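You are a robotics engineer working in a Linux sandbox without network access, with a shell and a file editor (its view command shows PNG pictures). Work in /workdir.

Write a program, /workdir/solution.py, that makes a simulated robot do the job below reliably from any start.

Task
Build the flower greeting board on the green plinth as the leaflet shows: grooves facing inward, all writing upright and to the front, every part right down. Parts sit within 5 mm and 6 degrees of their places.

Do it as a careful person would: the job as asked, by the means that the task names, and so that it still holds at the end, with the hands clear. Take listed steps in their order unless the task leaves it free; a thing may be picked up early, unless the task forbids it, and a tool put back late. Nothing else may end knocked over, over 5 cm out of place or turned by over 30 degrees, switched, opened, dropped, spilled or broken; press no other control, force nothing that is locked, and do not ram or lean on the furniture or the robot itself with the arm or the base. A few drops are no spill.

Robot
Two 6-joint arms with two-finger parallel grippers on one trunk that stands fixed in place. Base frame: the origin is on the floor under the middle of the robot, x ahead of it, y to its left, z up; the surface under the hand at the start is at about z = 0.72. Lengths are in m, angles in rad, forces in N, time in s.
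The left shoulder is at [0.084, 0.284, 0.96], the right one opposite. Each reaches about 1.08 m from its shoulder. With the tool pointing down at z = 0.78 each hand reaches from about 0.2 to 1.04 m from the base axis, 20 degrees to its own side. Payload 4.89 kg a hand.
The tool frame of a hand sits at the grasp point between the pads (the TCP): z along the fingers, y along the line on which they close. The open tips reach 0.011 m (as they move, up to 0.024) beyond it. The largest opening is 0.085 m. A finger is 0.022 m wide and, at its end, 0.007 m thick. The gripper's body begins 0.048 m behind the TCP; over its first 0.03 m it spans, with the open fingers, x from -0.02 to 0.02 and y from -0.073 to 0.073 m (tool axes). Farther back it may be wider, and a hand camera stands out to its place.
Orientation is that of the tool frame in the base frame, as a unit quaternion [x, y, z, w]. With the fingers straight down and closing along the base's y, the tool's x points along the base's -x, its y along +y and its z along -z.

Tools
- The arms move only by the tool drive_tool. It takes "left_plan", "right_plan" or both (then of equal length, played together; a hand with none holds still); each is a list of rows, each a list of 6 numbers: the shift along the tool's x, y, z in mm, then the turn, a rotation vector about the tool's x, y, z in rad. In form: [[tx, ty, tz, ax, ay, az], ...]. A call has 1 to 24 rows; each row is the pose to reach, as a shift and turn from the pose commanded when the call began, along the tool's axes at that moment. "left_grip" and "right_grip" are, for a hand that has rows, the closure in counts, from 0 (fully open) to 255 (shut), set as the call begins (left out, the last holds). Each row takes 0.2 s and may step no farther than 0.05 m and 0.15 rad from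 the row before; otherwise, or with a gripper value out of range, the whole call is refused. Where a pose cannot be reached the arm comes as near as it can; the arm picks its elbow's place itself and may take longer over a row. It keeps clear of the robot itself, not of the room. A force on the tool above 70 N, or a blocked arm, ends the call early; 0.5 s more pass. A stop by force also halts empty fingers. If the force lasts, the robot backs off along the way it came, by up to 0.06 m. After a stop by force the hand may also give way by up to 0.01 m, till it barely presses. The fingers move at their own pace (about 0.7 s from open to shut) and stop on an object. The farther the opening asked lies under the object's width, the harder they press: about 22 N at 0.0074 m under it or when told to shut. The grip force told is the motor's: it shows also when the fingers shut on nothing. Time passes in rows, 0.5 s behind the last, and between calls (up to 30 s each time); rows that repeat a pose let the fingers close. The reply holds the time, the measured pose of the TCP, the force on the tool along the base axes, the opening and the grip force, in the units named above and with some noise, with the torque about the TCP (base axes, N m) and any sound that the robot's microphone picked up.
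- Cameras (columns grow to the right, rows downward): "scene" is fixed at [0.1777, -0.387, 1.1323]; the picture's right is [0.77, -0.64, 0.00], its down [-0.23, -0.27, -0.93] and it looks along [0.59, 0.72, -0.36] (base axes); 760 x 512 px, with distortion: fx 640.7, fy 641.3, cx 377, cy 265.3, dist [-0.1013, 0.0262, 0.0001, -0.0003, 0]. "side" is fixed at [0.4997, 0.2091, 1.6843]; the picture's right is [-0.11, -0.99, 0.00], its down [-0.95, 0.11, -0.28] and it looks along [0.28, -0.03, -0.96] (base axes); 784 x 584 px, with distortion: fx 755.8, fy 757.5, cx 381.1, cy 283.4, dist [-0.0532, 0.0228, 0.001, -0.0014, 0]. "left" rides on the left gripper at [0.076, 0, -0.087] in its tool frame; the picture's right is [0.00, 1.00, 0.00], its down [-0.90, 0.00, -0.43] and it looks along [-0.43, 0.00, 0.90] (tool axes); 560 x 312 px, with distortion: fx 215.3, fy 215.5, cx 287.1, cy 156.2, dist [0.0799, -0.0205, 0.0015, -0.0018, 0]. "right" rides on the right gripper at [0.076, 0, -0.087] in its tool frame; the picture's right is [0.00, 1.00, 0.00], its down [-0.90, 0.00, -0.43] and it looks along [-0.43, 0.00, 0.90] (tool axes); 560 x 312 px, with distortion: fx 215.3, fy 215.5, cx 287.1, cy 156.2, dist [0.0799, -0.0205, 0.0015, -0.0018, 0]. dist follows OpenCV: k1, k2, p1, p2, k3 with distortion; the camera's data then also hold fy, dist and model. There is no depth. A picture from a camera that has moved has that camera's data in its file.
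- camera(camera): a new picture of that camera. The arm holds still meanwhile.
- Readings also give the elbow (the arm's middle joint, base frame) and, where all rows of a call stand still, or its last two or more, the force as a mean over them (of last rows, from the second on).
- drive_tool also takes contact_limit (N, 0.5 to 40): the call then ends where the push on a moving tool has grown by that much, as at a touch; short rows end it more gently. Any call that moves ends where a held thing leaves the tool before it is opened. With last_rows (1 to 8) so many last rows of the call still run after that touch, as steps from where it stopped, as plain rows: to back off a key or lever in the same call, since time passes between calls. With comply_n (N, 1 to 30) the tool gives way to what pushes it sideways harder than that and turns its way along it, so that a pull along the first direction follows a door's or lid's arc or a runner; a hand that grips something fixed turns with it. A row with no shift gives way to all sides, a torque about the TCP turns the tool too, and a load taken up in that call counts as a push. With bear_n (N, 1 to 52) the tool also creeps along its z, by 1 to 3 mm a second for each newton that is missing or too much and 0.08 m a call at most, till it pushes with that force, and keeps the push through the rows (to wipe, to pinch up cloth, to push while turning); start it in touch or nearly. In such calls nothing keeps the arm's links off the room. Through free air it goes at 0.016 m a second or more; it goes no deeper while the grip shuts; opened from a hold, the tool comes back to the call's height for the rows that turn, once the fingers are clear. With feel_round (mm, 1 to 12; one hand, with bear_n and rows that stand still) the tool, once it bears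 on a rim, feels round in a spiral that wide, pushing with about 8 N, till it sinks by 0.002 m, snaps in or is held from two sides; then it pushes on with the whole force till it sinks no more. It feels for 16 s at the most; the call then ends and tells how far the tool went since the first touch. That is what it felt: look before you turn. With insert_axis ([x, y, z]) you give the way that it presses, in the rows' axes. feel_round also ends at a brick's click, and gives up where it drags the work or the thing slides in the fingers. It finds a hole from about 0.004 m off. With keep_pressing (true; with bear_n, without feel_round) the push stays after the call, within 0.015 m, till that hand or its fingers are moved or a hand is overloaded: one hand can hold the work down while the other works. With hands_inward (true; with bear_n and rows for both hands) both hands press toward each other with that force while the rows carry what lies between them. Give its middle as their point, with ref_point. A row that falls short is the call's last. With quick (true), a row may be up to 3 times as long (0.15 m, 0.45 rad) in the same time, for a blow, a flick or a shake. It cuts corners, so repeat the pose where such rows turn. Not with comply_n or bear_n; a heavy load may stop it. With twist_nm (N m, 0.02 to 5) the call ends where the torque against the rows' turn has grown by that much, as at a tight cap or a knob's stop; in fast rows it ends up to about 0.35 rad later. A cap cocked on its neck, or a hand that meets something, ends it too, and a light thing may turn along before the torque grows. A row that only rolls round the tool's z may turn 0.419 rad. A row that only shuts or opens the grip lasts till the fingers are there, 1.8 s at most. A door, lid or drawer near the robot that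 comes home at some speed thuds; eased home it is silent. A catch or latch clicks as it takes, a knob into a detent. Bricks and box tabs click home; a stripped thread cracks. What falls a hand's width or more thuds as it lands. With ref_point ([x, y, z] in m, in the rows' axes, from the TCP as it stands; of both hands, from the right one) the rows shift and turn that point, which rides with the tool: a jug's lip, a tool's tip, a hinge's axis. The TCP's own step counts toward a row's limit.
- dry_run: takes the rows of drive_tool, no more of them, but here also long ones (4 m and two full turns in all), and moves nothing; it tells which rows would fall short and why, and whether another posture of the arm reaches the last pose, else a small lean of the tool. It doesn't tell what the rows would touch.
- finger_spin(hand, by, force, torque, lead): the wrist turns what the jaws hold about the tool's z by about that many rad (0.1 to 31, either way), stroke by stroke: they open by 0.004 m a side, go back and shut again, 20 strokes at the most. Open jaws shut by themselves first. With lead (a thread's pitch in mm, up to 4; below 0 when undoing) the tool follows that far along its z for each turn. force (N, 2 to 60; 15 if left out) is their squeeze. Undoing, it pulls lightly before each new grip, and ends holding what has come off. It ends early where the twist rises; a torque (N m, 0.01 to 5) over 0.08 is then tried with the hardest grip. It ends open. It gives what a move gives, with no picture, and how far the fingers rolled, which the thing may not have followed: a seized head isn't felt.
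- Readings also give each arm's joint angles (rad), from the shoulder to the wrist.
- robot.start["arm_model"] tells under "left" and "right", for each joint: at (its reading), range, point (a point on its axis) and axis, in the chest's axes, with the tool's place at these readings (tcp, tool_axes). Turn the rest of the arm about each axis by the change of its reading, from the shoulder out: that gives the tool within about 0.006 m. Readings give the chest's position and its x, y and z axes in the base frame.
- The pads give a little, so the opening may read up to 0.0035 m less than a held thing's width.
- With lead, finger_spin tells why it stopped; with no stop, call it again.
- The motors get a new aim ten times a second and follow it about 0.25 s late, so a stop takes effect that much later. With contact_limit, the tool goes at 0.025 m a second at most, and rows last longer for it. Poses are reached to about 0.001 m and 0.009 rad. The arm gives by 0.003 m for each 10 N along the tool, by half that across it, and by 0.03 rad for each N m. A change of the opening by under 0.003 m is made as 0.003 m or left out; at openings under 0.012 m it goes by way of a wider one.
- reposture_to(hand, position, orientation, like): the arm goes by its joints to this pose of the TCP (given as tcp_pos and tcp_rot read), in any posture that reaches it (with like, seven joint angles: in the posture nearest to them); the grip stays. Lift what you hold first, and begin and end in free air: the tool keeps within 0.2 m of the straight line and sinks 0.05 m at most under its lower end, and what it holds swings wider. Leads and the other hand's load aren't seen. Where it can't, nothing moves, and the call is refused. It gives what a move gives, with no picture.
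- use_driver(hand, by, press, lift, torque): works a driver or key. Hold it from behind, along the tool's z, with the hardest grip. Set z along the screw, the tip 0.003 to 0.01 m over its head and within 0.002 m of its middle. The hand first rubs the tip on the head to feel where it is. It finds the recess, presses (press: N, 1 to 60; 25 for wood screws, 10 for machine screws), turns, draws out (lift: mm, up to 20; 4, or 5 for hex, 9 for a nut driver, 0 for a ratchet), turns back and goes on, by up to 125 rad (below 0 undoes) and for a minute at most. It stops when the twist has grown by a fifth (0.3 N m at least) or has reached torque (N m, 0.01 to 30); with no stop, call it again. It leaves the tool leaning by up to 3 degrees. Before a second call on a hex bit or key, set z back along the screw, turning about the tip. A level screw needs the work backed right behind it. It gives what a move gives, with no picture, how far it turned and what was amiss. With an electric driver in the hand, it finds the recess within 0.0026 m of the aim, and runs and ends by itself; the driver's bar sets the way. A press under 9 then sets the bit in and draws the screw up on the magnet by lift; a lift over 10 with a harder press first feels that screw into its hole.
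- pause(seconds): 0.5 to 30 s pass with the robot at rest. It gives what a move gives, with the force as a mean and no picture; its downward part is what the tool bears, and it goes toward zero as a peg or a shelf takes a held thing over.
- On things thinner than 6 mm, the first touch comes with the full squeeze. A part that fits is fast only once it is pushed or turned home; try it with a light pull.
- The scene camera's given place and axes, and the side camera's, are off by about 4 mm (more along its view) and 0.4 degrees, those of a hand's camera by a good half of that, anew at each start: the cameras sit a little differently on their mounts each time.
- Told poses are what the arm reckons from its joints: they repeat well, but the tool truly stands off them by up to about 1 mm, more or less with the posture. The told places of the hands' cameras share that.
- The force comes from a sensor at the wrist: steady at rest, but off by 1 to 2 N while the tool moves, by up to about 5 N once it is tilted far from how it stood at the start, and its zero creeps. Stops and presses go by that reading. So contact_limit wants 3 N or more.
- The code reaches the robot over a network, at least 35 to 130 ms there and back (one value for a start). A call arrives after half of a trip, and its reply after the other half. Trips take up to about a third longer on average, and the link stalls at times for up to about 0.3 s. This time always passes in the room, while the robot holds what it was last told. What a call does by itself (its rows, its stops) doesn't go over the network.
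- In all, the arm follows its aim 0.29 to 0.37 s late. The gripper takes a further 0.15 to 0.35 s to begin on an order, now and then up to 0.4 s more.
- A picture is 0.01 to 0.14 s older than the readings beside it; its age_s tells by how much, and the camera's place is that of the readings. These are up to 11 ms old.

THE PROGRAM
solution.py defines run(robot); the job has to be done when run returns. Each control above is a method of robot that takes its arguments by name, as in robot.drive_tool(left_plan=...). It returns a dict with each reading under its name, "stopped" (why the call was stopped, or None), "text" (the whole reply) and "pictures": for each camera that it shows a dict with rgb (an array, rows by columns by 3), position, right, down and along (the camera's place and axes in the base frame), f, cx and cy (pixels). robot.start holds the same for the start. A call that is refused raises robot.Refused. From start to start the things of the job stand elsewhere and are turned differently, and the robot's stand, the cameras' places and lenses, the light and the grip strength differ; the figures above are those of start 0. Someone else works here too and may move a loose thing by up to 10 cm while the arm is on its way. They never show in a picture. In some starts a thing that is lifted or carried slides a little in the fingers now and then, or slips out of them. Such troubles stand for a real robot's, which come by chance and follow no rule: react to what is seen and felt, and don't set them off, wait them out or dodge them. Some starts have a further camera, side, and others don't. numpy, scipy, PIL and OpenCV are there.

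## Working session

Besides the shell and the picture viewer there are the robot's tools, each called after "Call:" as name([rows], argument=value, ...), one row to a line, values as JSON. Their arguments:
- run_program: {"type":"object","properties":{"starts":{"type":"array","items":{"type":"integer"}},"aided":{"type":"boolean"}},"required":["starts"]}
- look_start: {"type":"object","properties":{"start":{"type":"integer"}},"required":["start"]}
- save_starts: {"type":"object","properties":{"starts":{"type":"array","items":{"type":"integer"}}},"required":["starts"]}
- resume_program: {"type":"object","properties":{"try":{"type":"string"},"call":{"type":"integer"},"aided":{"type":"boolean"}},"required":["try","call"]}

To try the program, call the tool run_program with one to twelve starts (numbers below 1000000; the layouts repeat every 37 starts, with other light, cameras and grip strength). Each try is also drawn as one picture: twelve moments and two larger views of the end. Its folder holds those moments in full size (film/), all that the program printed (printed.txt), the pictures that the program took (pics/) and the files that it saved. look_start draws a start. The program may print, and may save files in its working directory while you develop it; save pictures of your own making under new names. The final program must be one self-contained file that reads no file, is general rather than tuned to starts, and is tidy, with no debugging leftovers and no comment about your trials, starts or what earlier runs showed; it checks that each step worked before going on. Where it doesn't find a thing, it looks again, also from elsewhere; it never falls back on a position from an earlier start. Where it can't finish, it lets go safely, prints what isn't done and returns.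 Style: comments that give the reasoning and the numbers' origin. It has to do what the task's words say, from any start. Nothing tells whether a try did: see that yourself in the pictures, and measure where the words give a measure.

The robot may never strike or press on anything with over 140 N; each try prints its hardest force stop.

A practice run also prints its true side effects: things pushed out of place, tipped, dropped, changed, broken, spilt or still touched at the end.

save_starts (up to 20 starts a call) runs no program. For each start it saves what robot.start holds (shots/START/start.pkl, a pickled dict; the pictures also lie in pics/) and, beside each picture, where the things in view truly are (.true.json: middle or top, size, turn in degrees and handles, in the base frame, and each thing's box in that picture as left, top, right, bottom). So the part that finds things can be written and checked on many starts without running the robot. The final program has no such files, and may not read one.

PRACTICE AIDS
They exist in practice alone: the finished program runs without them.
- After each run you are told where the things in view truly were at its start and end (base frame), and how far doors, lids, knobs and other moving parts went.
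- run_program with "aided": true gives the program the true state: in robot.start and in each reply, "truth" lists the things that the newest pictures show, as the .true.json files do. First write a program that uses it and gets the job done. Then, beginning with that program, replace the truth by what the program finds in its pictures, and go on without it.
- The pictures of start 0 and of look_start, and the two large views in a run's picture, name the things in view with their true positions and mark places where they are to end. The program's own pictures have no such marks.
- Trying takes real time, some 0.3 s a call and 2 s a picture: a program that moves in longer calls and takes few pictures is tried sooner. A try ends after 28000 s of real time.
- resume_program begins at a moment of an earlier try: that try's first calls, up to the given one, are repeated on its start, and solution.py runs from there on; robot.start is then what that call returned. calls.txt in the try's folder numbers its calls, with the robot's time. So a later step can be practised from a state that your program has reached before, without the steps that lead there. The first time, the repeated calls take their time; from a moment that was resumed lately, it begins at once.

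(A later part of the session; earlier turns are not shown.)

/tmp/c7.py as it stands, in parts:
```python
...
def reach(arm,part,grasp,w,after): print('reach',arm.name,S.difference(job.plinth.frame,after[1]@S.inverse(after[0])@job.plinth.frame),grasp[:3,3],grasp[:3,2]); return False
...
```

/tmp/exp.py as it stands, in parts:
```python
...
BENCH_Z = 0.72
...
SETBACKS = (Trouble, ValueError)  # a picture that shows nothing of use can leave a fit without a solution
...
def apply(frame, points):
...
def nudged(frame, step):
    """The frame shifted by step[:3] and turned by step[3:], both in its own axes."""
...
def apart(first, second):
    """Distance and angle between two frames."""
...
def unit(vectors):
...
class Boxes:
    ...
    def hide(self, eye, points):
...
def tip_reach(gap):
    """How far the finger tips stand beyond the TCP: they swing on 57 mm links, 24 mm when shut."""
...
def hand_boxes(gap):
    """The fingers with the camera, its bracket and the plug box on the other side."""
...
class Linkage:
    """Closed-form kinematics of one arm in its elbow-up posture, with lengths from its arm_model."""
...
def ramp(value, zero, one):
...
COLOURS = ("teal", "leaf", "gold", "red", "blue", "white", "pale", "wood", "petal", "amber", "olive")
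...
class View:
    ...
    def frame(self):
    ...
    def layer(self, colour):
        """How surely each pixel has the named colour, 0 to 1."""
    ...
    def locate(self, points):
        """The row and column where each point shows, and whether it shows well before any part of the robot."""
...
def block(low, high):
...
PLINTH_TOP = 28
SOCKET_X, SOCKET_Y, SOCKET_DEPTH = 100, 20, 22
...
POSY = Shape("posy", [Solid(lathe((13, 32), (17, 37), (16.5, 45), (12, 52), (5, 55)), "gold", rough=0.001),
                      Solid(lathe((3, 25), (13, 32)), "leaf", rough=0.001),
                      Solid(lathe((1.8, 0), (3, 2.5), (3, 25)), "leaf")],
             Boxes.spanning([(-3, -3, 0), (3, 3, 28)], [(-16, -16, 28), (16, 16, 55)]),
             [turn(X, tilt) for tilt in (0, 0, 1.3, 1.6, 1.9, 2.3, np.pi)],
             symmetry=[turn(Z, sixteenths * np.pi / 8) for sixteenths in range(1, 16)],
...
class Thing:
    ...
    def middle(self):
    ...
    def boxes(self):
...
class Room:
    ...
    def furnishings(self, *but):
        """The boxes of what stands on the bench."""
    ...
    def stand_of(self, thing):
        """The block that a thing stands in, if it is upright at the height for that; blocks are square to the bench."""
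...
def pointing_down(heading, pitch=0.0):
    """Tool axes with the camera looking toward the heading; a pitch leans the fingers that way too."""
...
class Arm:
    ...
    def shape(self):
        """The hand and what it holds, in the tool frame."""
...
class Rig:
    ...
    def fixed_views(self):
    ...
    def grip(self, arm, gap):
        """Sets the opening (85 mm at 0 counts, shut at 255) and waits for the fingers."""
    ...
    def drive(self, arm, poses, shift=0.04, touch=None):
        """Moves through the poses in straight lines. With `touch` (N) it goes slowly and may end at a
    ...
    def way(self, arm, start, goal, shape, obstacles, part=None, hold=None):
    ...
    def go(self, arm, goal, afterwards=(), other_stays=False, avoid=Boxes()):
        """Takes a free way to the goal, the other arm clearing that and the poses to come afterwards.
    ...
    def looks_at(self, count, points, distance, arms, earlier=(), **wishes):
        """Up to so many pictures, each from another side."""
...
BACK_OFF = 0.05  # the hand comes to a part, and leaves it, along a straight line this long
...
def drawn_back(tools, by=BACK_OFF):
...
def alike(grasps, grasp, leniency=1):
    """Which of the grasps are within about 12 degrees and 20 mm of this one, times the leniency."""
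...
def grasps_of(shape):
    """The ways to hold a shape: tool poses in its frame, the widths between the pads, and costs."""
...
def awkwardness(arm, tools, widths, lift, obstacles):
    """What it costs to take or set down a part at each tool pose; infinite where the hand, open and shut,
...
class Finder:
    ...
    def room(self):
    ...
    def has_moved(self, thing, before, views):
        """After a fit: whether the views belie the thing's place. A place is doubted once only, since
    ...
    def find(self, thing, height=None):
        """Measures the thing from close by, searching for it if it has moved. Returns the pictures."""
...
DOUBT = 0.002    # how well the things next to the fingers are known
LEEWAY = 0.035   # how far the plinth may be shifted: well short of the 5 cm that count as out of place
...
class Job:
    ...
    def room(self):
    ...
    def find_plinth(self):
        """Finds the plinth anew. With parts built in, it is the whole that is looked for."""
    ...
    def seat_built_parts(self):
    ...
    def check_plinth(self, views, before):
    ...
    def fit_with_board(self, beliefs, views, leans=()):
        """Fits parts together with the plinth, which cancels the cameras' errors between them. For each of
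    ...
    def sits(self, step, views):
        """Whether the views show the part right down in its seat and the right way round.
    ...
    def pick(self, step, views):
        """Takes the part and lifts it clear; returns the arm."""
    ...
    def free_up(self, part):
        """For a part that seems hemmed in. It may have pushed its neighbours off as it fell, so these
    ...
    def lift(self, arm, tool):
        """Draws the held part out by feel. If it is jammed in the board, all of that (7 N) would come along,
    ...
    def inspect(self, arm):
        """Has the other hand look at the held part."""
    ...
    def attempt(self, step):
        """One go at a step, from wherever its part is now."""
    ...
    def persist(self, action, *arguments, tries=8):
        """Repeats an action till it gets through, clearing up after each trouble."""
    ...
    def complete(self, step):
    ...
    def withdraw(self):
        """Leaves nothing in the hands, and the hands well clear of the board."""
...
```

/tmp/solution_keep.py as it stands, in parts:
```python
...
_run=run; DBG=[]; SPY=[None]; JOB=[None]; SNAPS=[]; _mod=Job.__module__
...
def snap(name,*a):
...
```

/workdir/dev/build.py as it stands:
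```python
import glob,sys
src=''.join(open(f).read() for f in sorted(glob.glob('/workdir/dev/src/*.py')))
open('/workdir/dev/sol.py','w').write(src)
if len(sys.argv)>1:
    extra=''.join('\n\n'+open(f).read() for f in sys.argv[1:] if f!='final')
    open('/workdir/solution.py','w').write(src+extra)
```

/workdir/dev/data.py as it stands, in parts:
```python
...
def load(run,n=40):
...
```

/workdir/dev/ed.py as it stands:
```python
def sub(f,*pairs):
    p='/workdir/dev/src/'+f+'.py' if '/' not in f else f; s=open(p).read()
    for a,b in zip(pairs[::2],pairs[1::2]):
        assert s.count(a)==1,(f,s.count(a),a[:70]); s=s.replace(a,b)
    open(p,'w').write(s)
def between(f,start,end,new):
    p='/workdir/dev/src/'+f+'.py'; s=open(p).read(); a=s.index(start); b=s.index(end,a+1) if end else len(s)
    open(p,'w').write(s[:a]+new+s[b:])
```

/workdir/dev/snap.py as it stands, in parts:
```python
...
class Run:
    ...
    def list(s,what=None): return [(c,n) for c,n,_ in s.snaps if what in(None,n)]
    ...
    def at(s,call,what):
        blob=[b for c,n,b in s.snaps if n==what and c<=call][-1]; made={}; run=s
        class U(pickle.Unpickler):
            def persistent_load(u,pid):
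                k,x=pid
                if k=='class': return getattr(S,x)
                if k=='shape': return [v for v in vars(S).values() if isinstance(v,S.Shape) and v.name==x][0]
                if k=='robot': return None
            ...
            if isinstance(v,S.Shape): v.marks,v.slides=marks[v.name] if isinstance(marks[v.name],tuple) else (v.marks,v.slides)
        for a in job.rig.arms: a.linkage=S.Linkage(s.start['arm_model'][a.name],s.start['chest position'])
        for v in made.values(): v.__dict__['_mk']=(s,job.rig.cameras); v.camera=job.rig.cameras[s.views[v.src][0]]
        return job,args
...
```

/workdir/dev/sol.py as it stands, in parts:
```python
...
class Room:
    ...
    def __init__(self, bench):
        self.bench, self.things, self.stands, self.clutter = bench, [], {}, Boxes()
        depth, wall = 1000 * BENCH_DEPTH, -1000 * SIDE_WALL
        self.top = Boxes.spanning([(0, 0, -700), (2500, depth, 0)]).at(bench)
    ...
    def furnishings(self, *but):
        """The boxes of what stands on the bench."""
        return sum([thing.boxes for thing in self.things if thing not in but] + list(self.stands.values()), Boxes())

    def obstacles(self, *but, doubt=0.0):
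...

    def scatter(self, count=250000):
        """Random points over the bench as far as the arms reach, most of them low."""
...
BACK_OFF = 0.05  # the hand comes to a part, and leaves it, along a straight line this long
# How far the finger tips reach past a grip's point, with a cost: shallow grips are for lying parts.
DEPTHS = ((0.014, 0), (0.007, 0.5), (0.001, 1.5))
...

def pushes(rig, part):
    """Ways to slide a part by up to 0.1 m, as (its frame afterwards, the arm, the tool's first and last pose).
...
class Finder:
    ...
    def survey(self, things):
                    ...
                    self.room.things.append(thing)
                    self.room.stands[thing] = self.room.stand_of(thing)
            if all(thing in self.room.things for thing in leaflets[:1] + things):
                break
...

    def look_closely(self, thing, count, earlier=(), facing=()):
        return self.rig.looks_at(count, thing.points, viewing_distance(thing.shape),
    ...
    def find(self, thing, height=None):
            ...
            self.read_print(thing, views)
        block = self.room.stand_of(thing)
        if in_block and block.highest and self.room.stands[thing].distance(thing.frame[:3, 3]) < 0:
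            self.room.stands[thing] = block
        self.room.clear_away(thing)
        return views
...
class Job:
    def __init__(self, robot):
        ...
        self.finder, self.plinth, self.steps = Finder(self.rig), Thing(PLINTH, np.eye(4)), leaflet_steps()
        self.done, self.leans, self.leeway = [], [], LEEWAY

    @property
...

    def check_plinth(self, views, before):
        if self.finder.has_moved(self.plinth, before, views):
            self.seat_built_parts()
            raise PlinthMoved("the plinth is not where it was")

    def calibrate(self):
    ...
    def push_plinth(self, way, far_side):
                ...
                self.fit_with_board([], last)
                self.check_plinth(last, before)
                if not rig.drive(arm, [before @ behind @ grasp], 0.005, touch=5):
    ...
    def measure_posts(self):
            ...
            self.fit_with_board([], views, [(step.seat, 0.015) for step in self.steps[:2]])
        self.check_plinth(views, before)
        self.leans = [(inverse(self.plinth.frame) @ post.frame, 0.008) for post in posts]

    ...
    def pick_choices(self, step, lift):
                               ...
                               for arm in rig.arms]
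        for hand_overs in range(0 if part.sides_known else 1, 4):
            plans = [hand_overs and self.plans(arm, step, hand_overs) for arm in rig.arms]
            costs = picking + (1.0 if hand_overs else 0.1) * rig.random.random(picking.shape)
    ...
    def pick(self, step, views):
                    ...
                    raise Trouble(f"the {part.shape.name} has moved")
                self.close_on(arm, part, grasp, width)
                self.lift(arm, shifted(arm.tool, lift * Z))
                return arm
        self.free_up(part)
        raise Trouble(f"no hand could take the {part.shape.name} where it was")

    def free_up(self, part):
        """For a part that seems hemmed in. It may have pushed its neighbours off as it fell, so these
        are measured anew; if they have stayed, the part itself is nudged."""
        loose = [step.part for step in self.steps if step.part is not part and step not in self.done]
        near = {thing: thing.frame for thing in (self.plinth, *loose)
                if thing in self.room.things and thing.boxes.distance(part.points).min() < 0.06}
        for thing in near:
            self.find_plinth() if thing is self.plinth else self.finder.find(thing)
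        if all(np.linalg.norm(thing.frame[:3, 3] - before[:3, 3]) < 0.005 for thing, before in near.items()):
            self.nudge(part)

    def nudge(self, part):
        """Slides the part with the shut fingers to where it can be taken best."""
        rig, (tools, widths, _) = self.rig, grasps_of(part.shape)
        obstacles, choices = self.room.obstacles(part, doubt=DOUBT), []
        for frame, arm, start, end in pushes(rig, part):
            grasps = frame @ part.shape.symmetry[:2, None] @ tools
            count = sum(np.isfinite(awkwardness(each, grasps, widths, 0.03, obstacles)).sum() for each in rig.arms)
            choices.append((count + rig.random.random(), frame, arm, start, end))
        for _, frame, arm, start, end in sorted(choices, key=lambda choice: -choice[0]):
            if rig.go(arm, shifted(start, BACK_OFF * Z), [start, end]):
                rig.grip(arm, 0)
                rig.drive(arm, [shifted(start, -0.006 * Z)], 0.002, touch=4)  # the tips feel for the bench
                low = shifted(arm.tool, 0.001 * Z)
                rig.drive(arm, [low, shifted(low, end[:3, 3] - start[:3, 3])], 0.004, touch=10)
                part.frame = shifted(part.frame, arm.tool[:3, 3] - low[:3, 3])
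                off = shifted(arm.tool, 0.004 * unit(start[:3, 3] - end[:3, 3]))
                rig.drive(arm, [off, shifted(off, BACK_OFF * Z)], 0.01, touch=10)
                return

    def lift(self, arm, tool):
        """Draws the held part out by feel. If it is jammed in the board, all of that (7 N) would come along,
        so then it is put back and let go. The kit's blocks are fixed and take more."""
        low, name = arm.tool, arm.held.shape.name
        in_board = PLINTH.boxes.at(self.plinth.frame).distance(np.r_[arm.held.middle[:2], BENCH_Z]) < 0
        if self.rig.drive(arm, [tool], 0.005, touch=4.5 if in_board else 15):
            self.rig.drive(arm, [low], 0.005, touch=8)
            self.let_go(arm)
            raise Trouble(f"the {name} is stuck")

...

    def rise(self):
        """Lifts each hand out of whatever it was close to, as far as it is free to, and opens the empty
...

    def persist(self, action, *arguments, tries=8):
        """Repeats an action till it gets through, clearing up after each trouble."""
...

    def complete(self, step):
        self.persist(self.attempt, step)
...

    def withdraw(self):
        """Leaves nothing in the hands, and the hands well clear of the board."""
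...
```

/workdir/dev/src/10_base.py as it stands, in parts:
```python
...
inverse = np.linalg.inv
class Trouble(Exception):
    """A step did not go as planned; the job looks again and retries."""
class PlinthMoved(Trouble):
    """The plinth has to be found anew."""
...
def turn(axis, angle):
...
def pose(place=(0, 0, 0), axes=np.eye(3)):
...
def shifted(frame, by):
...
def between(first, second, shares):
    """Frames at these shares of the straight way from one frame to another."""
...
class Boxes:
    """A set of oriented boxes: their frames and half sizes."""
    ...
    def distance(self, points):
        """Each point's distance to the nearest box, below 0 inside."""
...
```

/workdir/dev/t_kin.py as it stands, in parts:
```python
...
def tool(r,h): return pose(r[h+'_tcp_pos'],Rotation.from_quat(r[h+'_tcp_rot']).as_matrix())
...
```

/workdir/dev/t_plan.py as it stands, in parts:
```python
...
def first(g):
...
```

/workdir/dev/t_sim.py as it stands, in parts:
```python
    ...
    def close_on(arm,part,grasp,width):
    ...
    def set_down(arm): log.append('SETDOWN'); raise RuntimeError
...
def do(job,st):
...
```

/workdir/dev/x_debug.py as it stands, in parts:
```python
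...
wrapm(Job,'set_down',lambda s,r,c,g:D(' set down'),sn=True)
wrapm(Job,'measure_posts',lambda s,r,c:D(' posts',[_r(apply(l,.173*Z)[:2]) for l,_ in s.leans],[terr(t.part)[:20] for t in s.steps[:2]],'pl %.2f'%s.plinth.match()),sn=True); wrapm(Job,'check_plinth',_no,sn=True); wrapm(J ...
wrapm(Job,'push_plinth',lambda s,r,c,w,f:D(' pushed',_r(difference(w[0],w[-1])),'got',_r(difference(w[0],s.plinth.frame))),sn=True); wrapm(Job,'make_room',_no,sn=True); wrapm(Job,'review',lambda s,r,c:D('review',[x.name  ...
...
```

```bash
cd /workdir/dev; sed -n '/^class Search/,/^def resting/p' src/60_room.py; sed -n '/^class Shape/,/^def flat_part/p' src/40_shapes.py; sed -n '/^class View/,$p' src/30_view.py | grep -n "def \|\"\"\"" 
```

```text
class Search:
    """Looks for a shape by colour: that pose is best whose faces cover most of their own colours.

    `freedom` is 0 for a thing that stands upright, 1 for one at rest in any way, 2 for one that may lean.
    """

    def __init__(self, sought, views, room, freedom):
        self.shape, self.views, self.room, self.freedom = sought.shape, views, room, freedom
        self.colours, self.channel = np.unique(self.shape.patches[:, 7].astype(int), return_inverse=True)
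        self.known, self.blockers = [thing for thing in room.things if thing is not sought], room.furnishings(sought)
        self.random = np.random.default_rng(1)
        self.ranges = [view.ranges(self.blockers) for view in views]
        self.evidence = [self.unexplained(view) for view in views]

    def unexplained(self, view):
        """Evidence for each of the shape's colours, -1 to 1; at most 0 where something known has it."""
        layers, bench = [], view.ranges(self.room.top)
        for name in (COLOURS[colour] for colour in self.colours):
            layer, alike = view.layer(name), sum((t.boxes for t in self.known if name in t.shape.colours), Boxes())
            if name in ("red", "blue") or self.shape is LEAFLET:  # fill in the print
                layer = cv2.morphologyEx(layer, cv2.MORPH_CLOSE, np.ones((31, 31) if self.shape is LEAFLET else (7, 7)))
            if name in LEAFLET.colours:
                alike += self.room.walls + TRUNK
            layers.append(np.minimum(2 * layer - 1, view.ranges(alike.grown(0.004)) >= bench))
        return np.stack(layers, -1)

    def readings(self, points, layers):
        """For each view: the evidence (..., colour) at the points, 0 for those that it cannot see."""
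        for view, evidence, ranges in zip(self.views, layers, self.ranges):
            row, column, shown = view.locate(points)
            shown &= np.linalg.norm(points - view.frame[:3, 3], axis=-1) < ranges[row, column] + 0.003
            yield view, evidence[row, column] * shown[..., None]

    def score(self, frames, strictness=1.0):
        """The area (summed over the views) that shows the right colour, less that which doesn't."""
        patches, axes = self.shape.patches, frames[:, :3, :3].swapaxes(1, 2)
        normals, total = patches[:, 3:6] @ axes, 0
        sunk = np.outer(frames[:, 2, 2] > 0.98, patches[:, 2] < self.shape.stand.highest)
        for view, values in self.readings(patches[:, :3] @ axes + frames[:, None, :3, 3], self.evidence):
            values = values[:, np.arange(len(patches)), self.channel] * ~sunk
            facing = np.einsum("npi,ni->np", normals, unit(view.frame[:3, 3] - frames[:, :3, 3]))
            # Seen at a grazing angle, a face mirrors the bench; so it is not held against the pose.
            against = np.minimum(values, 0) * strictness * ramp(facing, 0.2, 0.6)
            total += (against + np.maximum(values, 0)) * np.maximum(facing, 0) @ patches[:, 6]
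        return total

    def clouds(self, points):
        """Clusters of the points that the views agree to have one of the colours, the surest first."""
        widened = [ndimage.maximum_filter(evidence, (4, 4, 1)) for evidence in self.evidence]
        agreement = sum(np.minimum(values, 1.5 * values).max(-1) for _, values in self.readings(points, widened))
        points, weights = points[agreement > 1.2][:6000], agreement[agreement > 1.2][:6000] ** 3
        while len(points) > 2:
            seeds = points[self.random.choice(len(points), 300, p=weights / weights.sum())]
            near = np.linalg.norm(seeds[:, None] - points, axis=-1) < 0.55 * self.shape.length
            members = near[np.argmax(near @ weights)]
            yield points[members], weights[members] / weights[members].sum()
            points, weights = points[~members], weights[~members]

    def guesses(self, points, weights, count=900):
        """Poses at rest that put some point of the shape on some point of the cloud."""
        frames = np.tile(np.eye(4), (count, 1, 1))
        spins = self.random.uniform(-1, 1, count) * (0.3 if self.shape is LEAFLET else np.pi)  # it faces the front
        frames[:, :3, :3] = (self.room.bench[:3, :3] @ Rotation.from_rotvec(np.outer(spins, Z)).as_matrix()
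                             @ self.random.choice(self.shape.rests if self.freedom else [UPRIGHT], count))
        own = np.einsum("nij,nj->ni", frames[:, :3, :3], self.random.choice(self.shape.patches[:, :3], count))
        frames[:, :3, 3] = self.random.choice(points, count, p=weights) - own
        return frames

    def settle(self, frames):
        """Sets each pose on the bench, or on the block beneath its middle, whichever is nearer."""
        lowest = (self.shape.corners @ frames[:, 2, :3].T).min(0) + frames[:, 2, 3]
        level = (self.blockers.frames[:, 2, 2] > 0.98) & (self.freedom > 0)
        inside = (abs(self.blockers.local(frames[:, :3] @ np.r_[self.shape.middle, 1])) < self.blockers.halves)
        tops = np.where(inside[..., :2].all(-1) & level, self.blockers.frames[:, 2, 3] + self.blockers.halves[:, 2], 0)
        in_stand = len(self.shape.stand.frames) * (frames[:, 2, 2] > 0.98)
        floors = np.c_[BENCH_Z + STAND_FLOOR * in_stand, tops]
        floor = floors[np.arange(len(frames)), abs(floors - lowest[:, None]).argmin(1)]
        frames[:, 2, 3] += np.maximum(BENCH_Z - lowest, 0) if self.freedom == 2 else floor - lowest
        return frames

    def climb(self, frames):
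        """The best pose after rounds of keeping the best few and trying ever smaller changes of them."""
        axes = np.array([self.freedom == 2, self.freedom == 2, 1])
        for step, strictness in zip(np.geomspace(0.1 * self.shape.length, 0.001, 9), np.linspace(0.3, 1.5, 9)):
            best = frames[np.argsort(-self.score(self.settle(frames), strictness))[:12]]
            frames = np.repeat(best, 12, axis=0)
            changes = self.random.normal(0, step, (len(frames), 6)) * (self.random.random((len(frames), 6)) < 0.6)
            changes[::12] = 0
            swing = Rotation.from_rotvec(changes[:, 3:] * axes * 3 / self.shape.length).as_matrix()
            arm = frames[:, :3, :3] @ self.shape.middle
            frames[:, :3, 3] += changes[:, :3] + arm - np.einsum("nij,nj->ni", swing, arm)
            frames[:, :3, :3] = swing @ frames[:, :3, :3]
        return best[0]

    def fitted(self, frame):
        thing = Thing(self.shape, frame)
        fit([resting(thing, self.freedom == 2)], self.views, self.blockers + self.room.stand_of(thing))
        return thing

    def candidates(self, points, count=6):
        """The fitted thing for each of the surest clouds among the points, the best outline first."""
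        found = [self.fitted(self.climb(self.guesses(*cloud))) for cloud in itertools.islice(self.clouds(points), count)]
        solid = sum((t.boxes for t in self.known if t.shape is not PLINTH), self.room.walls)
        found = [thing for thing in found if solid.distance(apply(thing.frame, self.shape.patches[:, :3])).min() > -0.012]
        found.sort(key=lambda thing: -thing.match())
        if found and self.shape.length > 0.15:  # only its ends tell where a long thing is, so try it lengthways
            way = found[0].frame[:3, self.shape.size.argmax()] * (1, 1, 0)
            slid = [self.fitted(shifted(found[0].frame, by * way)) for by in (-0.02, -0.01, 0.01, 0.02)]
            found[0] = max(found[:1] + slid, key=Thing.match)
        return found


def resting(thing, leaning=False):
class Shape:
    """A kind of thing. Its origin is the middle of its foot, z is up and its front faces -y.

    rests:    its orientations at rest, but for the turn about the vertical
    likeness: the turns about its middle that leave its outline as it is, but are not the same
    symmetry: the turns about its middle that change nothing
    hollows:  dark openings that tell the likenesses apart, as (middle, normal, step to the plain face)
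    grips:    where it can be held, as (point, closing axis, width, cost)
    stand:    the wooden block that it stands in, in the kit
    """

    def __init__(self, name, solids, boxes, rests, likeness=(), symmetry=(), hollows=(), grips=(), stand=Boxes()):
        self.name, self.solids, self.boxes, self.grips, self.stand = name, solids, boxes, grips, stand
        self.rests, self.corners = np.array(rests), np.concatenate([s.hull.points[s.hull.vertices] for s in solids])
        low, high = self.corners.min(0), self.corners.max(0)
        self.middle, self.size, self.length = (low + high) / 2, high - low, (high - low).max()
        self.likeness, self.symmetry = (np.array([pose(self.middle - axes @ self.middle, axes)
                                                  for axes in (UPRIGHT, *turns)]) for turns in (likeness, symmetry))
        # Marks come in rows, within which they are compared. Each has its place, normal and brightness.
        self.marks = np.array([[(*np.add(middle, light * np.array(step)) / 1000, *normal, light) for light in (0, 1)]
                               for middle, normal, step in hollows])
        self.slides = np.zeros((1, 3))  # the shifts at which they are looked for
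        random, area = np.random.default_rng(0), sum(s.hull.area for s in solids)
        patches = np.concatenate([s.patches(round(140 * s.hull.area / area), random) for s in solids])
        buried = [(patches[:, :3] + 0.001 * patches[:, 3:6]) @ s.normals.T + s.offsets < 0 for s in solids]
        self.patches = patches[~np.any([b.all(1) for b in buried], axis=0)]
        self.edges = np.concatenate([s.edges() for s in solids])
        self.colours = {COLOURS[int(colour)] for colour in self.patches[:, 7]}
        self.steady = len(rests) == 1  # it never falls over


def flat_part(name, size, colours, grips, stand):
2:    """One picture, with its colours sorted and the robot's own place in it worked out."""
6:    def __init__(self, camera, picture, robot_boxes):
23:    def frame(self):
26:    def layer(self, colour):
27:        """How surely each pixel has the named colour, 0 to 1."""
30:    def project(self, points):
31:        """Pixel (column, row) of each point, and whether that lies in the picture."""
42:    def locate(self, points):
43:        """The row and column where each point shows, and whether it shows well before any part of the robot."""
49:    def ranges(self, boxes):
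50:        """For each pixel: how far off the boxes are there, worked out at every second pixel."""
```

```bash
cd /workdir/dev; export PYTHONPATH=.:$PYTHONPATH; cat > /tmp/b.py <<'E'
from snap import *
import os,collections
def colour_share(room,thing,views):
    patches=thing.shape.patches; points,normals=S.apply(thing.frame,patches[:,:3]),patches[:,3:6]@thing.frame[:3,:3].T
    values=[]
    for view in views:
        eye=view.frame[:3,3]; row,column,shown=view.locate(points)
        shown&=(np.sum(normals*S.unit(eye-points),axis=1)>0.4)&~room.furnishings(thing).hide(eye,points+0.003*normals)
        for i in np.flatnonzero(shown):
            values.append((S.COLOURS[int(patches[i,7])],view.layer(S.COLOURS[int(patches[i,7])])[max(row[i]-3,0):row[i]+4,max(column[i]-3,0):column[i]+4].max()))
    return values
st=collections.defaultdict(list)
for d in sorted(glob.glob('/workdir/runs/02[0-3]*')):
    R=Run(os.path.basename(d)); seen=set()
    for c,n in R.list('sits'):
        if c in seen: continue
        seen.add(c); job,args=R.at(c,'sits'); views=args[1]
        for v in views: v.rgb
        for s in job.done:
            vals=colour_share(job.room,s.part,views)
            for col in set(c_ for c_,_ in vals):
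                x=[v for c_,v in vals if c_==col]
                if len(x)>=10: st[s.part.shape.name,col].append((round(float(np.mean(x)),2),len(x),d[-3:],c))
for k,v in st.items(): print(k,len(v),'median',np.median([x[0] for x in v]),sorted(v)[:8])
E
python /tmp/b.py
```

```text
('post', 'gold') 202 median 0.99 [(0.63, 28, 't60', 425), (0.69, 23, '115', 281), (0.79, 15, '124', 561), (0.79, 65, '121', 169), (0.81, 148, 't72', 151), (0.83, 84, 't66', 483), (0.84, 32, 't72', 243), (0.84, 36, 't66', 483)]
('red panel', 'red') 67 median 0.98 [(0.85, 19, 't60', 414), (0.89, 18, '122', 313), (0.9, 39, '129', 447), (0.91, 68, 't60', 425), (0.93, 26, '125', 523), (0.94, 11, 't60', 348), (0.94, 34, '125', 530), (0.94, 36, 't66', 433)]
('blue panel', 'blue') 50 median 0.8 [(0.0, 46, '128', 429), (0.0, 56, '128', 461), (0.01, 78, '128', 536), (0.14, 89, '128', 393), (0.17, 76, '128', 542), (0.63, 19, 't60', 414), (0.65, 26, '126', 525), (0.69, 27, 't66', 433)]
('crown', 'petal') 48 median 0.865 [(0.68, 49, '121', 380), (0.72, 58, '118', 359), (0.74, 67, '129', 600), (0.75, 76, 't42', 367), (0.77, 53, 't72', 426), (0.78, 51, '122', 462), (0.78, 60, 't66', 491), (0.81, 35, '129', 593)]
('crown', 'leaf') 37 median 0.96 [(0.79, 14, 't66', 433), (0.85, 24, 't66', 343), (0.85, 26, 't72', 319), (0.87, 22, 't60', 414), (0.88, 13, '115', 315), (0.89, 26, 't60', 316), (0.89, 29, 't60', 348), (0.89, 36, 't66', 491)]
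('posy', 'gold') 64 median 1.0 [(0.99, 70, '125', 474), (0.99, 74, '128', 536), (1.0, 26, '124', 525), (1.0, 30, '124', 561), (1.0, 30, '129', 530), (1.0, 38, 't60', 414), (1.0, 43, '125', 523), (1.0, 44, '122', 420)]
('name card', 'white') 12 median 1.0 [(0.98, 110, '121', 380), (1.0, 58, 't66', 491), (1.0, 68, '125', 530), (1.0, 104, '122', 462), (1.0, 104, 't60', 432), (1.0, 105, '124', 569), (1.0, 106, 't72', 426), (1.0, 107, '128', 542)]
('red panel', 'pale') 18 median 1.0 [(1.0, 24, 't72', 426), (1.0, 34, 't66', 354), (1.0, 34, 't72', 243), (1.0, 41, 't72', 287), (1.0, 45, 't72', 358), (1.0, 50, 't66', 280), (1.0, 55, 't60', 348), (1.0, 55, 't60', 432)]
('blue panel', 'pale') 14 median 1.0 [(0.86, 35, 't72', 358), (0.86, 76, 't72', 418), (0.89, 18, 't72', 426), (0.91, 74, 't72', 319), (0.92, 89, 't72', 287), (0.98, 56, 't66', 354), (1.0, 53, 't60', 432), (1.0, 54, 't60', 348)]
```

```bash
cd /workdir/dev; export PYTHONPATH=.:$PYTHONPATH; cat > /tmp/e.py <<'E'
from ed import *
sub('60_room',
'''        self.bench, self.things, self.stands, self.clutter = bench, [], {}, Boxes()
''','''        self.bench, self.things, self.stands, self.blocks, self.clutter = bench, [], {}, Boxes(), Boxes()
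''',
'''        return sum([thing.boxes for thing in self.things if thing not in but] + list(self.stands.values()), Boxes())
''','''        return sum((thing.boxes for thing in self.things if thing not in but), self.blocks)
''',
'''    def scatter(self''','''    def note_stand(self, thing):
        """Like parts stand side by side in one block, so the room between their shares of it is filled in."""
        self.stands[thing] = self.stand_of(thing)
        stands = [stand for stand in self.stands.values() if stand.highest]
        self.blocks = sum((Boxes((one.frames + two.frames) / 2, one.halves)
                           for one, two in itertools.combinations_with_replacement(stands, 2)
                           if np.allclose(one.halves, two.halves) and abs(one.frames - two.frames).max() < 0.1), Boxes())

    def scatter(self''')
sub('85_find',
"                    self.room.stands[thing] = self.room.stand_of(thing)\n","                    self.room.note_stand(thing)\n",
'''        block = self.room.stand_of(thing)
        if in_block and block.highest and self.room.stands[thing].distance(thing.frame[:3, 3]) < 0:
            self.room.stands[thing] = block
''','''        if in_block and self.room.stand_of(thing).highest and self.room.stands[thing].distance(thing.frame[:3, 3]) < 0:
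            self.room.note_stand(thing)
''',
'''    def look_closely(self''','''    def is_gone(self, thing, views):
        """Whether the views show other colours where the thing should be. A part that is there has its own
        on over 60 % of its faces, if print up to 3 pixels wide is left out."""
        patches, blockers, matches = thing.shape.patches, self.room.furnishings(thing), []
        points, normals = apply(thing.frame, patches[:, :3]), patches[:, 3:6] @ thing.frame[:3, :3].T
        for view in views:
            (row, column, shown), eye = view.locate(points), view.frame[:3, 3]
            shown &= (np.sum(normals * unit(eye - points), axis=1) > 0.4) & ~blockers.hide(eye, points + 0.003 * normals)
            for colour in set(patches[shown, 7]):
                own = shown & (patches[:, 7] == colour)
                matches += list(ndimage.maximum_filter(view.layer(COLOURS[int(colour)]), 7)[row[own], column[own]])
        return len(matches) >= 20 and np.mean(matches) < 0.35

    def look_closely(self''')
sub('90_job',
'''        self.done, self.leans, self.leeway = [], [], LEEWAY
''','''        self.done, self.leans, self.leeway, self.failed_grasps = [], [], LEEWAY, []
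''',
'''    def check_plinth(self, views, before):
        if self.finder.has_moved(self.plinth, before, views):
            self.seat_built_parts()
            raise PlinthMoved("the plinth is not where it was")
''','''    def check_board(self, views, before):
        """After a fit: makes sure that the plinth has stayed, and that nothing was knocked out of it."""
        if self.finder.has_moved(self.plinth, before, views):
            self.seat_built_parts()
            raise PlinthMoved("the plinth is not where it was")
        if all(step.part in self.room.things for step in self.steps):  # a part that is lost may hide others
            for step in self.done:
                if self.finder.is_gone(step.part, views):
                    self.done.remove(step)
                    raise Trouble(f"the {step.name} has come out")
''',
"self.check_plinth(last, before)","self.check_board(last, before)",
"        self.check_plinth(views, before)\n        self.leans","        self.check_board(views, before)\n        self.leans",
"            self.check_plinth(views, before)\n            if index","            self.check_board(views, before)\n            if index",
'''        for hand_overs in range(0 if part.sides_known else 1, 4):
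''','''        for tool in self.failed_grasps:
            picking[:, alike(part.frame @ grasps, tool, 2) | alike(part.frame @ grasps, tool @ HALF_ROLL, 2)] = np.inf
        for hand_overs in range(0 if part.sides_known else 1, 4):
''',
'''                self.close_on(arm, part, grasp, width)
                self.lift(arm, shifted(arm.tool, lift * Z))
                return arm
        self.free_up(part)
''','''                self.failed_grasps.append(tool)  # till it has worked
                self.close_on(arm, part, grasp, width)
                self.lift(arm, shifted(arm.tool, lift * Z))
                self.failed_grasps.clear()
                # Held this far off its middle, a part may sag between the pads and hang down into the way.
                if abs(np.cross(part.middle - arm.tool[:3, 3], Z) @ arm.tool[:3, 1]) > 0.065:
                    self.inspect(arm)
                return arm
        self.failed_grasps.clear()
        self.free_up(part)
''')
between('90_job','    def complete(self, step):','    def withdraw(self):','''    def complete(self):
        for _ in range(2 * len(self.steps)):  # some may have to be done twice
            if len(self.done) < len(self.steps):
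                self.persist(self.advance)

    def review(self):
        """Strikes off and returns the steps that no longer look right on the finished board. Posts and panels
        hide each other's edges, so they only have to be there: the crown sits only if they do."""
        parts, front = [step.part for step in self.steps], -self.plinth.frame[:3, 1]
        views = self.rig.looks_at(2, np.concatenate([part.points for part in parts]), 0.28, self.rig.arms,
                                  facing=[unit(front + 0.7 * Z)], ignoring=[self.plinth, *parts]) + self.rig.fixed_views()
        before = self.plinth.frame
        self.fit_with_board([], views)
        if self.finder.has_moved(self.plinth, before, views):
            raise PlinthMoved("the plinth is not where it was")
        upset = [step for step in self.done if (self.finder.is_gone(step.part, views) if step in self.steps[:4]
                                                else not self.sits(step, views))]
        self.done = [step for step in self.done if step not in upset]
        return upset

    def build(self):
        # Things of one colour mask each other, so the larger ones are looked for first.
        parts = sorted((step.part for step in self.steps), key=lambda part: -part.shape.length)
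        self.persist(self.finder.survey, [self.plinth, *parts], tries=3)
        self.persist(self.calibrate)
        self.complete()
        for _ in range(2):
            if not self.persist(self.review):
                break
            self.complete()

''')
sub('90_job',
'''    def rise(self):''','''    def between_posts(self, part):
        x, y, z = 1000 * apply(inverse(self.plinth.frame), part.middle)
        return part in self.room.things and abs(x) < SOCKET_X and abs(y - SOCKET_Y) < 10 and z > PLINTH_TOP + 20

    def advance(self):
        """One go at the first step that is not done. If it has been undone, the parts that followed it have
        to leave the hands and the posts first."""
        step = next(step for step in self.steps if step not in self.done)
        for arm in self.rig.arms:
            if arm.held and arm.held is not step.part:
                self.set_down(arm)
        for later in self.steps[:self.steps.index(step):-1]:
            if self.between_posts(later.part):
                self.done = [each for each in self.done if each is not later]
                views = self.finder.find(later.part)
                if self.between_posts(later.part):
                    self.set_down(self.pick(later, views))
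        self.attempt(step)
        self.done.append(step)
        self.seat_built_parts()

    def rise(self):''',
"tries=8):","tries=14):")
sub('80_grasp','''# How far the finger tips reach''','''HALF_ROLL = pose(axes=turn(Z, np.pi))  # leaves the fingers where they are
# How far the finger tips reach''')
E
python /tmp/e.py; sed -i 's/check_plinth/check_board/' x_debug.py; grep -n "check_plinth\|complete\|\.stands" t_sim.py x_*.py; sed -n '/^class Boxes/,/^class Trouble/p' src/10_base.py | grep -n "def \|\"\"\"\|highest" ; grep -n -A4 "def highest" src/10_base.py; cat t_sim.py
```

```text
t_sim.py:6:    S.fit=no; job.gauge=job.check_plinth=job.fit_with_board=job.measure_posts=job.find_plinth=no; job.sits=lambda st,v:np.linalg.norm(st.part.middle-S.apply(job.plinth.frame@st.seat,st.part.shape.middle))<.005
2:    """A set of oriented boxes: their frames and half sizes."""
4:    def __init__(self, frames=(), halves=()):
9:    def spanning(cls, *corner_pairs):
10:        """Boxes along the axes, each given by two opposite corners in mm."""
14:    def __add__(self, other):
17:    def at(self, frame):
20:    def grown(self, by):
24:    def highest(self):
27:    def near(self, points, radius):
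28:        """Those boxes that may come within the radius of the points."""
34:    def local(self, points):
35:        """Points (..., 3) in each box's own axes: (..., box, 3)."""
39:    def distance(self, points):
40:        """Each point's distance to the nearest box, below 0 inside."""
45:    def entry(self, eye, ways):
46:        """How far each unit way leads from the eye till it meets a box (slab test); 9 m if it meets none."""
58:    def hide(self, eye, points):
61:    def gaps(self, frames, others):
62:        """For each frame: how far these boxes, carried by it, stay from the others.
66:        """
117:    def highest(self):
118-        return (self.frames[:, 2, 3] + np.sum(abs(self.frames[:, 2, :3]) * self.halves, axis=1)).max(initial=0)
119-
120-    def near(self, points, radius):
121-        """Those boxes that may come within the radius of the points."""
"""t_sim.py plain STARTS | drop SEED N : the job's logic with perfect sight, on a kinematic robot"""
from t_plan import *
import types,io,contextlib
def stub(job):
    rig=job.rig; log=job.log=[]; no=lambda *a,**k:None
    S.fit=no; job.gauge=job.check_plinth=job.fit_with_board=job.measure_posts=job.find_plinth=no; job.sits=lambda st,v:np.linalg.norm(st.part.middle-S.apply(job.plinth.frame@st.seat,st.part.shape.middle))<.005
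    job.finder.find=lambda t,**k:[]; job.finder.has_moved=lambda *a:False
    def tell(t,v,b): t.sides_known=True
    job.finder.tell_sides=tell
    def look(name):
        arm=[a for a in rig.arms if a.name==name]
        return types.SimpleNamespace(frame=arm[0].tool@S.pose(S.CAMERA_PLACE) if arm else np.eye(4))
    rig.look=look
    def close_on(arm,part,grasp,width):
        tool=part.frame@grasp; rig.drive(arm,[S.drawn_back(tool),tool],.02); rig.grip(arm,width); arm.held=part
        log.append('%s%d/%d'%(arm.name[0],np.degrees(np.arccos(-tool[2,2].clip(-1,1))),width*1e3))
    job.close_on=close_on
    la=rig.look_at
    def look_at(*a,**k):
        r=la(*a,**k)
        if r is None: log.append('blind')
        return r
    rig.look_at=look_at
    ng=job.nudge
    def nudge(part): f=part.frame; ng(part); log.append('NUDGE%s'%((part.frame-f)[:2,3]*1e3).round())
    job.nudge=nudge
    def set_down(arm): log.append('SETDOWN'); raise RuntimeError
    job.set_down=set_down
def do(job,st):
    t0=time.process_time(); f=io.StringIO()
    try:
        with contextlib.redirect_stdout(f): job.persist(job.attempt,st,tries=4)
        ok=True
    except (S.Trouble,RuntimeError) as t: ok=False
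    for a in job.rig.arms: a.held=None
    job.done.append(st); job.seat_built_parts()
    r='>'.join(job.log)+('' if ok else ' FAIL')+(' {%s}'%set(l.split(';')[0] for l in f.getvalue().splitlines()) if f.getvalue() else ''); job.log.clear()
    t=time.process_time()-t0
    return r+('(%.0fs)'%t if t>25 else '')
if __name__=='__main__' and sys.argv[1]=='plain':
  for s in map(int,sys.argv[2:]):
    job=setup(s); stub(job); p=job.plinth.frame; out=[]
    for st in job.steps:
        if st.part in job.room.things: out.append(do(job,st))
        else: job.room.things.append(st.part); job.done.append(st); job.seat_built_parts(); out.append('-')
    if job.plinth.frame is not p: out.append('PUSHED%s'%(S.difference(p,job.plinth.frame)[[1,5]]*[1e3,57.3]).round())
    print(s,' '.join(out),flush=True)
if __name__=='__main__' and sys.argv[1]=='drop':
  seed=int(sys.argv[2])
  for n in eval(sys.argv[3]):
    rng=np.random.default_rng(seed+n); s=int(rng.integers(37)); k=int(rng.choice(eval(sys.argv[4]) if len(sys.argv)>4 else range(8)))
    with contextlib.redirect_stdout(io.StringIO()): job=setup(s)
    job.room.clutter=S.Boxes.spanning([(765,120,0),(950,250,100)]).at(job.room.bench)
    st=job.steps[k]; part=st.part; stub(job)
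    if part not in job.room.things: continue
    if s in(23,29,35): job.make_room(); job.log.clear()
    job.leeway=0; job.make_room=lambda:None
    for d in job.steps[:k]:
        job.done.append(d)
        if d.part not in job.room.things: job.room.things.append(d.part)
    job.seat_built_parts()
    a,b=part.middle,(job.plinth.frame@st.seat)[:3,3]; others=job.room.furnishings(part)+job.room.clutter; sh=part.shape
    for _ in range(2000):
        R=S.turn(S.Z,rng.uniform(-np.pi,np.pi) if sh in(S.POST,S.POSY,S.CARD) else np.arctan2(*part.frame[1::-1,0])+rng.normal(0,.3)+np.pi*rng.integers(2))@sh.rests[rng.integers(2 if sh is S.POSY else 1,min(len(sh.rests),3) if sh is not S.POSY else len(sh.rests))]
        p=a+(b-a)*rng.random()**2+rng.normal(0,.04,3); f=S.pose(p-R@sh.middle,R); f[2,3]=.72-(sh.corners@R[2]).min()
        if sh.boxes.gaps(f[None],others)[0]>0 and S.apply(S.inverse(job.room.bench),p)[:2].min()>.02: break
    else: continue
    part.frame=f; where=(S.apply(S.inverse(job.room.bench),part.middle)*1e3).round()[:2]; gap=1e3*sh.boxes.gaps(f[None],others)[0]
    r=do(job,st); print(seed+n,s,st.name,where,'gap %.0f'%gap,r.replace('no hand could take the','NT'),flush=True)
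```

```bash
cd /workdir/dev; export PYTHONPATH=.:$PYTHONPATH; cat > /tmp/e.py <<'E'
from ed import *
between('80_grasp','def pushes(rig, part):',None,'''def toppled(shape, frame, supports):
    """Where a part ends up that is left at this frame: if it leans, but on nothing, it falls flat."""
    thin = frame[:3, shape.size.argmin()]
    thin = thin * np.copysign(1, thin[2])
    if shape is POSY or abs(frame[2, :3]).max() > 0.99:
        return frame
    axes = turn(unit(np.cross(thin, Z)), np.arccos(thin[2])) @ frame[:3, :3]
    flat = pose(np.r_[apply(frame, shape.middle)[:2], BENCH_Z + shape.size.min() / 2] - axes @ shape.middle, axes)
    return flat if shape.boxes.gaps(flat[None], supports)[0] > 0 else frame


def pushes(rig, part):
    """Ways to slide a part by up to 0.15 m, as (its frame afterwards, the arm, the tool's first and last pose).
    The shut fingers push in line with the part's middle, so that it hardly turns. Posies give way to it."""
    room, random, shut = rig.room, rig.random, hand_boxes(0)
    firm = room.furnishings(part, *(thing for thing in room.things if thing.shape is POSY)) + room.clutter
    lengthways, obstacles = part.frame[:3, part.shape.size.argmax()], room.obstacles(part)
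    foot = np.r_[part.middle[:2], apply(part.frame, part.shape.corners)[:, 2].min() + 0.005]
    for heading in np.arctan2(lengthways[1], lengthways[0]) + np.arange(24) * np.pi / 12:
        way, reaches = turn(Z, heading) @ X, []
        shifts = np.array([pose(by * way) for by in np.arange(0, 0.155, 0.01)])
        gaps = part.shape.boxes.gaps(shifts @ part.frame, firm)
        inset = apply(inverse(room.bench), part.middle + shifts[:, :3, 3])[:, :2].min(1)
        shifts = shifts[np.logical_and.accumulate((gaps > min(gaps[0], 0) - 0.002) & (inset >= min(inset[0], 0.05)))]
        for lean in np.linspace(0, 0.5, 30) if len(shifts) > 2 else ():
            axes = pointing_down(random.uniform(-np.pi, np.pi)) @ turn(turn(Z, random.uniform(-np.pi, np.pi)) @ X, lean)
            starts = np.array([drawn_back(pose(foot - back * way, axes), tip_reach(0) + 0.01 * lean)
                               for back in np.arange(0, 0.15, 0.003)])
            start = starts[np.argmax(shut.gaps(starts, part.boxes) > 0.004)]
            for arm in rig.arms:  # it must be free to come down, and to rise from wherever it stops
                free = np.all([arm.free(shifts @ shifted(start, up * Z), shut, obstacles, 0.001)
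                               for up in (0, BACK_OFF / 2, BACK_OFF)], axis=0)
                reaches.append((np.cumprod(free).sum(), arm, start))
            count, arm, start = max(reaches, key=lambda reach: reach[0])
            if count == len(shifts):
                break
        for shift in shifts[:count][:1:-3] if reaches else ():
            yield toppled(part.shape, shift @ part.frame, firm), arm, start, shift @ start
''')
between('90_job','    def free_up(self, part):','    def lift(self, arm, tool):','''    def free_up(self, part):
        """For a part that seems hemmed in. It may have pushed its neighbours off as it fell, so these
        are measured anew; if they have stayed, the part itself is nudged."""
        if not self.measure_neighbours(part, part.points, 0.06):
            before = part.points
            self.nudge(part)
            self.measure_neighbours(part, np.concatenate(np.linspace(before, part.points, 8)), 0.005)

    def measure_neighbours(self, part, points, within):
        """Measures the movable things near these points anew; returns whether any had moved."""
        loose = [step.part for step in self.steps if step.part is not part and step not in self.done]
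        near = {thing: thing.frame for thing in (self.plinth, *loose)
                if thing in self.room.things and thing.boxes.distance(points).min() < within}
        for thing in near:
            self.find_plinth() if thing is self.plinth else self.finder.find(thing)
        return any(apart(before, thing.frame)[0] > 0.005 for thing, before in near.items())

    def nudge(self, part):
        """Slides the part with the shut fingers to where it can be taken, or failing that has more room."""
        rig, (tools, widths, _) = self.rig, grasps_of(part.shape)
        others, obstacles, choices = self.room.furnishings(part), self.room.obstacles(part, doubt=DOUBT), []
        for frame, arm, start, end in pushes(rig, part):
            grasps = frame @ part.shape.symmetry[:2, None] @ tools
            count = sum(np.isfinite(awkwardness(each, grasps, widths, 0.03, obstacles)).sum() for each in rig.arms)
            room = ramp(others.distance(apply(frame, part.shape.patches[:, :3])), 0, 0.04).mean()
            worth = np.log1p(count) + 2 * room + abs(frame[2, :3]).max() * 10 - 2 * apart(start, end)[0]
            choices.append((worth + 0.3 * rig.random.random(), frame, arm, start, end))
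        for _, frame, arm, start, end in sorted(choices, key=lambda choice: -choice[0]):
            if rig.go(arm, shifted(start, BACK_OFF * Z), [start, end]):
                rig.grip(arm, 0)
                rig.drive(arm, [shifted(start, -0.006 * Z)], 0.002, touch=4)  # the tips feel for the bench
                low = shifted(arm.tool, 0.001 * Z)
                rig.drive(arm, [low, shifted(low, end[:3, 3] - start[:3, 3])], 0.004, touch=10)
                part.frame = shifted(frame, (arm.tool[:3, 3] - end[:3, 3]) * (1, 1, 0))
                off = shifted(arm.tool, 0.004 * unit(start[:3, 3] - end[:3, 3]))
                rig.drive(arm, [off, shifted(off, BACK_OFF * Z)], 0.01, touch=10)
                return

''')
sub('./snap.py',"        for a in job.rig.arms: a.linkage","""        if not hasattr(job.room,'blocks'):
            r=job.room; r.blocks=S.Boxes()
            if r.stands:
                t=list(r.stands)[0]; keep=r.stands[t]; r.stand_of=lambda t:keep; r.note_stand(t); del r.stand_of
        if not hasattr(job,'failed_grasps'): job.failed_grasps=[]
        for a in job.rig.arms: a.linkage""")
sub('./t_sim.py',"job.gauge=job.check_plinth=","job.gauge=job.check_board=")
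E
python /tmp/e.py; grep -n "stands\[" t_plan.py; cat x_inject.py x_list.py x_nudge.py spy.py
cat > x_resume.py <<'E'
RESUME=(None,0,'attempt')
def _resume(robot):
    import glob
    name,call,what=RESUME; d=glob.glob(f'/workdir/runs/{name}*')[0]
    snaps,views,start=pickle.load(open(d+'/snaps.pkl','rb')); blob=[b for c,n,b in snaps if n==what and c==call][-1]; G=_run.__globals__
    class U(pickle.Unpickler):
        def persistent_load(u,pid):
            k,x=pid
            if k=='class': return G[x]
            if k=='shape': return [v for v in _SH if v.name==x][0]
            return None
    job,args,marks=U(io.BytesIO(blob)).load()
    for v in _SH: v.marks,v.slides=marks[v.name]
    for a in job.rig.arms: a.linkage=Linkage(start['arm_model'][a.name],start['chest position'])
    job.rig.first_views=[]; job.rig.robot=robot; robot.start=start
    if not hasattr(job.room,'blocks'):
        r=job.room; t=list(r.stands)[0]; keep=r.stands[t]; r.stand_of=lambda t:keep; r.note_stand(t); del r.stand_of
    if not hasattr(job,'failed_grasps'): job.failed_grasps=[]
    JOB[0]=job; job.persist(job.rise)
    try:
        for _ in range(RESUME_STEPS):
            if len(job.done)<8: job.persist(job.advance)
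        if len(job.done)==8:
            if job.persist(job.review): job.complete()
    except SETBACKS as t: print('Stopped',t)
    print('done',[s.name for s in job.done])
_run0=_run; _run=_resume
E
```

```text
17:        T.pop([x is m[0] for x in T].index(True)); th.frame=trueframe(m[0][1],th.shape); th.sides_known=True; room.things.append(th); room.stands[th]=room.stand_of(th)
# practice only: lets chosen parts fall at a random moment of their carry
_rng=np.random.default_rng(); _dt=Spy.drive_tool; _DROPPED=set()
def _inj(s,**k):
    job=JOB[0]
    for arm in job.rig.arms if job else ():
        key=arm.name+'_plan'; st=[x for x in job.steps if x.part is arm.held]
        if key in k and st and st[0].name in INJECT and st[0].name not in _DROPPED and 'contact_limit' not in k and np.abs(np.array(k[key])[:,:3]).max()>60:
            _DROPPED.add(st[0].name); n=int(_rng.integers(1,max(2,len(k[key])-3))) if _rng.random()<.85 else 2; rows=k[key][:n]; w=arm.gap
            s.r.drive_tool(**{key:rows+[rows[-1]]})
            s.r.drive_tool(**{key:[[0]*6]*5,arm.name+'_grip':int(255*max(0,1-(w+.012)/.085))})
            r=dict(_dt(s,**{key:[[0]*6]*6,arm.name+'_grip':int(min(255,255*(1-(w-.01)/.085)))})); r['stopped']='left the tool'
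            D('  INJECTED drop',st[0].name,_r(r[arm.name+'_tcp_pos'],1000,0)); return r
    return _dt(s,**k)
Spy.drive_tool=_inj
INJECT=[s.name for s in leaflet_steps() if np.random.default_rng().random()<(0.9 if 'card' in s.name else .5)]
_pk=Job.pick; _NUDGED=set()
def _pk2(s,step,views):
    if step.part.frame[2,2]<.8 and step.name not in _NUDGED:
        _NUDGED.add(step.name); s.free_up(step.part); raise Trouble('forced nudge')
    return _pk(s,step,views)
Job.pick=_pk2
import pickle,time
LOG=[]; CALLS=[]
class Spy:
    def __init__(s,r,side=False):
        s.r=r; s.start=dict(r.start); s.Refused=r.Refused; s.last=r.start; LOG.clear(); CALLS.clear()
        if not side and 'pictures' in s.start: s.start['pictures']={k:v for k,v in s.start['pictures'].items() if k!='side'}
    def drive_tool(s,**k):
        s.last=s.r.drive_tool(**k); CALLS.append((k,{a:b for a,b in s.last.items() if a not in('pictures','truth')})); return s.last
    def camera(s,**k):
        r=dict(s.r.camera(**k)); r['tag']=getattr(s,'tag',''); r['read']={k:v for k,v in s.last.items() if k not in('truth','pictures','arm_model')}; r['call']=len(CALLS)+len(LOG)+1; LOG.append(r); return r
    def save(s):
        pickle.dump(LOG,open('log.pkl','wb')); pickle.dump(CALLS,open('calls.pkl','wb'))
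```

```bash
cd /workdir/dev; export PYTHONPATH=.:$PYTHONPATH; python - <<'E'
from ed import *
sub('80_grasp','''    thin = frame[:3, shape.size.argmin()]
''','''    thin = frame[:3, np.argmin(100 * shape.size - abs(frame[2, :3]))]  # of two like axes, the steeper
''')
sub('./t_plan.py','room.stands[th]=room.stand_of(th)','room.note_stand(th)')
E
for r in 126 127 128; do grep -n "INJECTED" ../runs/023_start$r/debug.txt | cut -c1-70; done
echo "RESUME=('023_start127',152,'attempt'); RESUME_STEPS=1" > x_at.py; python build.py spy.py x_debug.py x_resume.py x_at.py; sed -n 150,157p ../runs/023_start127/calls.txt; python calls.py 023_start127 149 153 10
```

```text
28: 152  333s   INJECTED drop red panel [669 446 874]
44: 230  491s   INJECTED drop blue panel [733 456 874]
60: 304  634s   INJECTED drop crown [728 264 839]
93: 448  959s   INJECTED drop right posy [646 14 852]
117: 546 1183s   INJECTED drop name card [694 36 840]
28: 151  324s   INJECTED drop red panel [766 170 977]
12:  71  178s   INJECTED drop left post [735 -65 961]
27: 130  305s   INJECTED drop right post [782 -12 962]
42: 198  432s   INJECTED drop red panel [678 249 911]
66: 318  668s   INJECTED drop crown [743 71 950]
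98: 483 1000s   INJECTED drop name card [732 126 836]
150 316.5 s drive_tool
151 319.8 s drive_tool
152 321.9 s drive_tool
153 324.1 s drive_tool
154 327.0 s drive_tool
155 333.9 s drive_tool
156 333.9 s camera
157 336.0 s drive_tool
149 l 6 [0 0 0] [0. 0. 0.] {'left_grip': 255} [0.6183, 0.3535, 0.7842] F [0.1, -0.1, 0.5] gap 0.0049 left joint 
150 l 9 [  4   0 -30] [-0.  0.  0.] {'contact_limit': 15} [0.6177, 0.3539, 0.8134] F [-0.4, -0.3, -0.6] gap 0.0049 left joint 
151 l 6 [0 0 0] [0 0 0] {'left_grip': 255} [0.7657, 0.1703, 0.9766] F [-0.5, 0.3, 0.2] gap 0.0 left joint 
152 l 6 [0 0 0] [0. 0. 0.] {'left_grip': 0} [0.7657, 0.1703, 0.9766] F [-0.4, 0.0, 0.2] gap 0.0853 left joint 
153 l 14 [ 11 -39  41] [-0.32 -0.65 -1.24]  [0.728, 0.1896, 0.9378] F [0.7, 0.1, 0.6] gap 0.0853 left joint 
```

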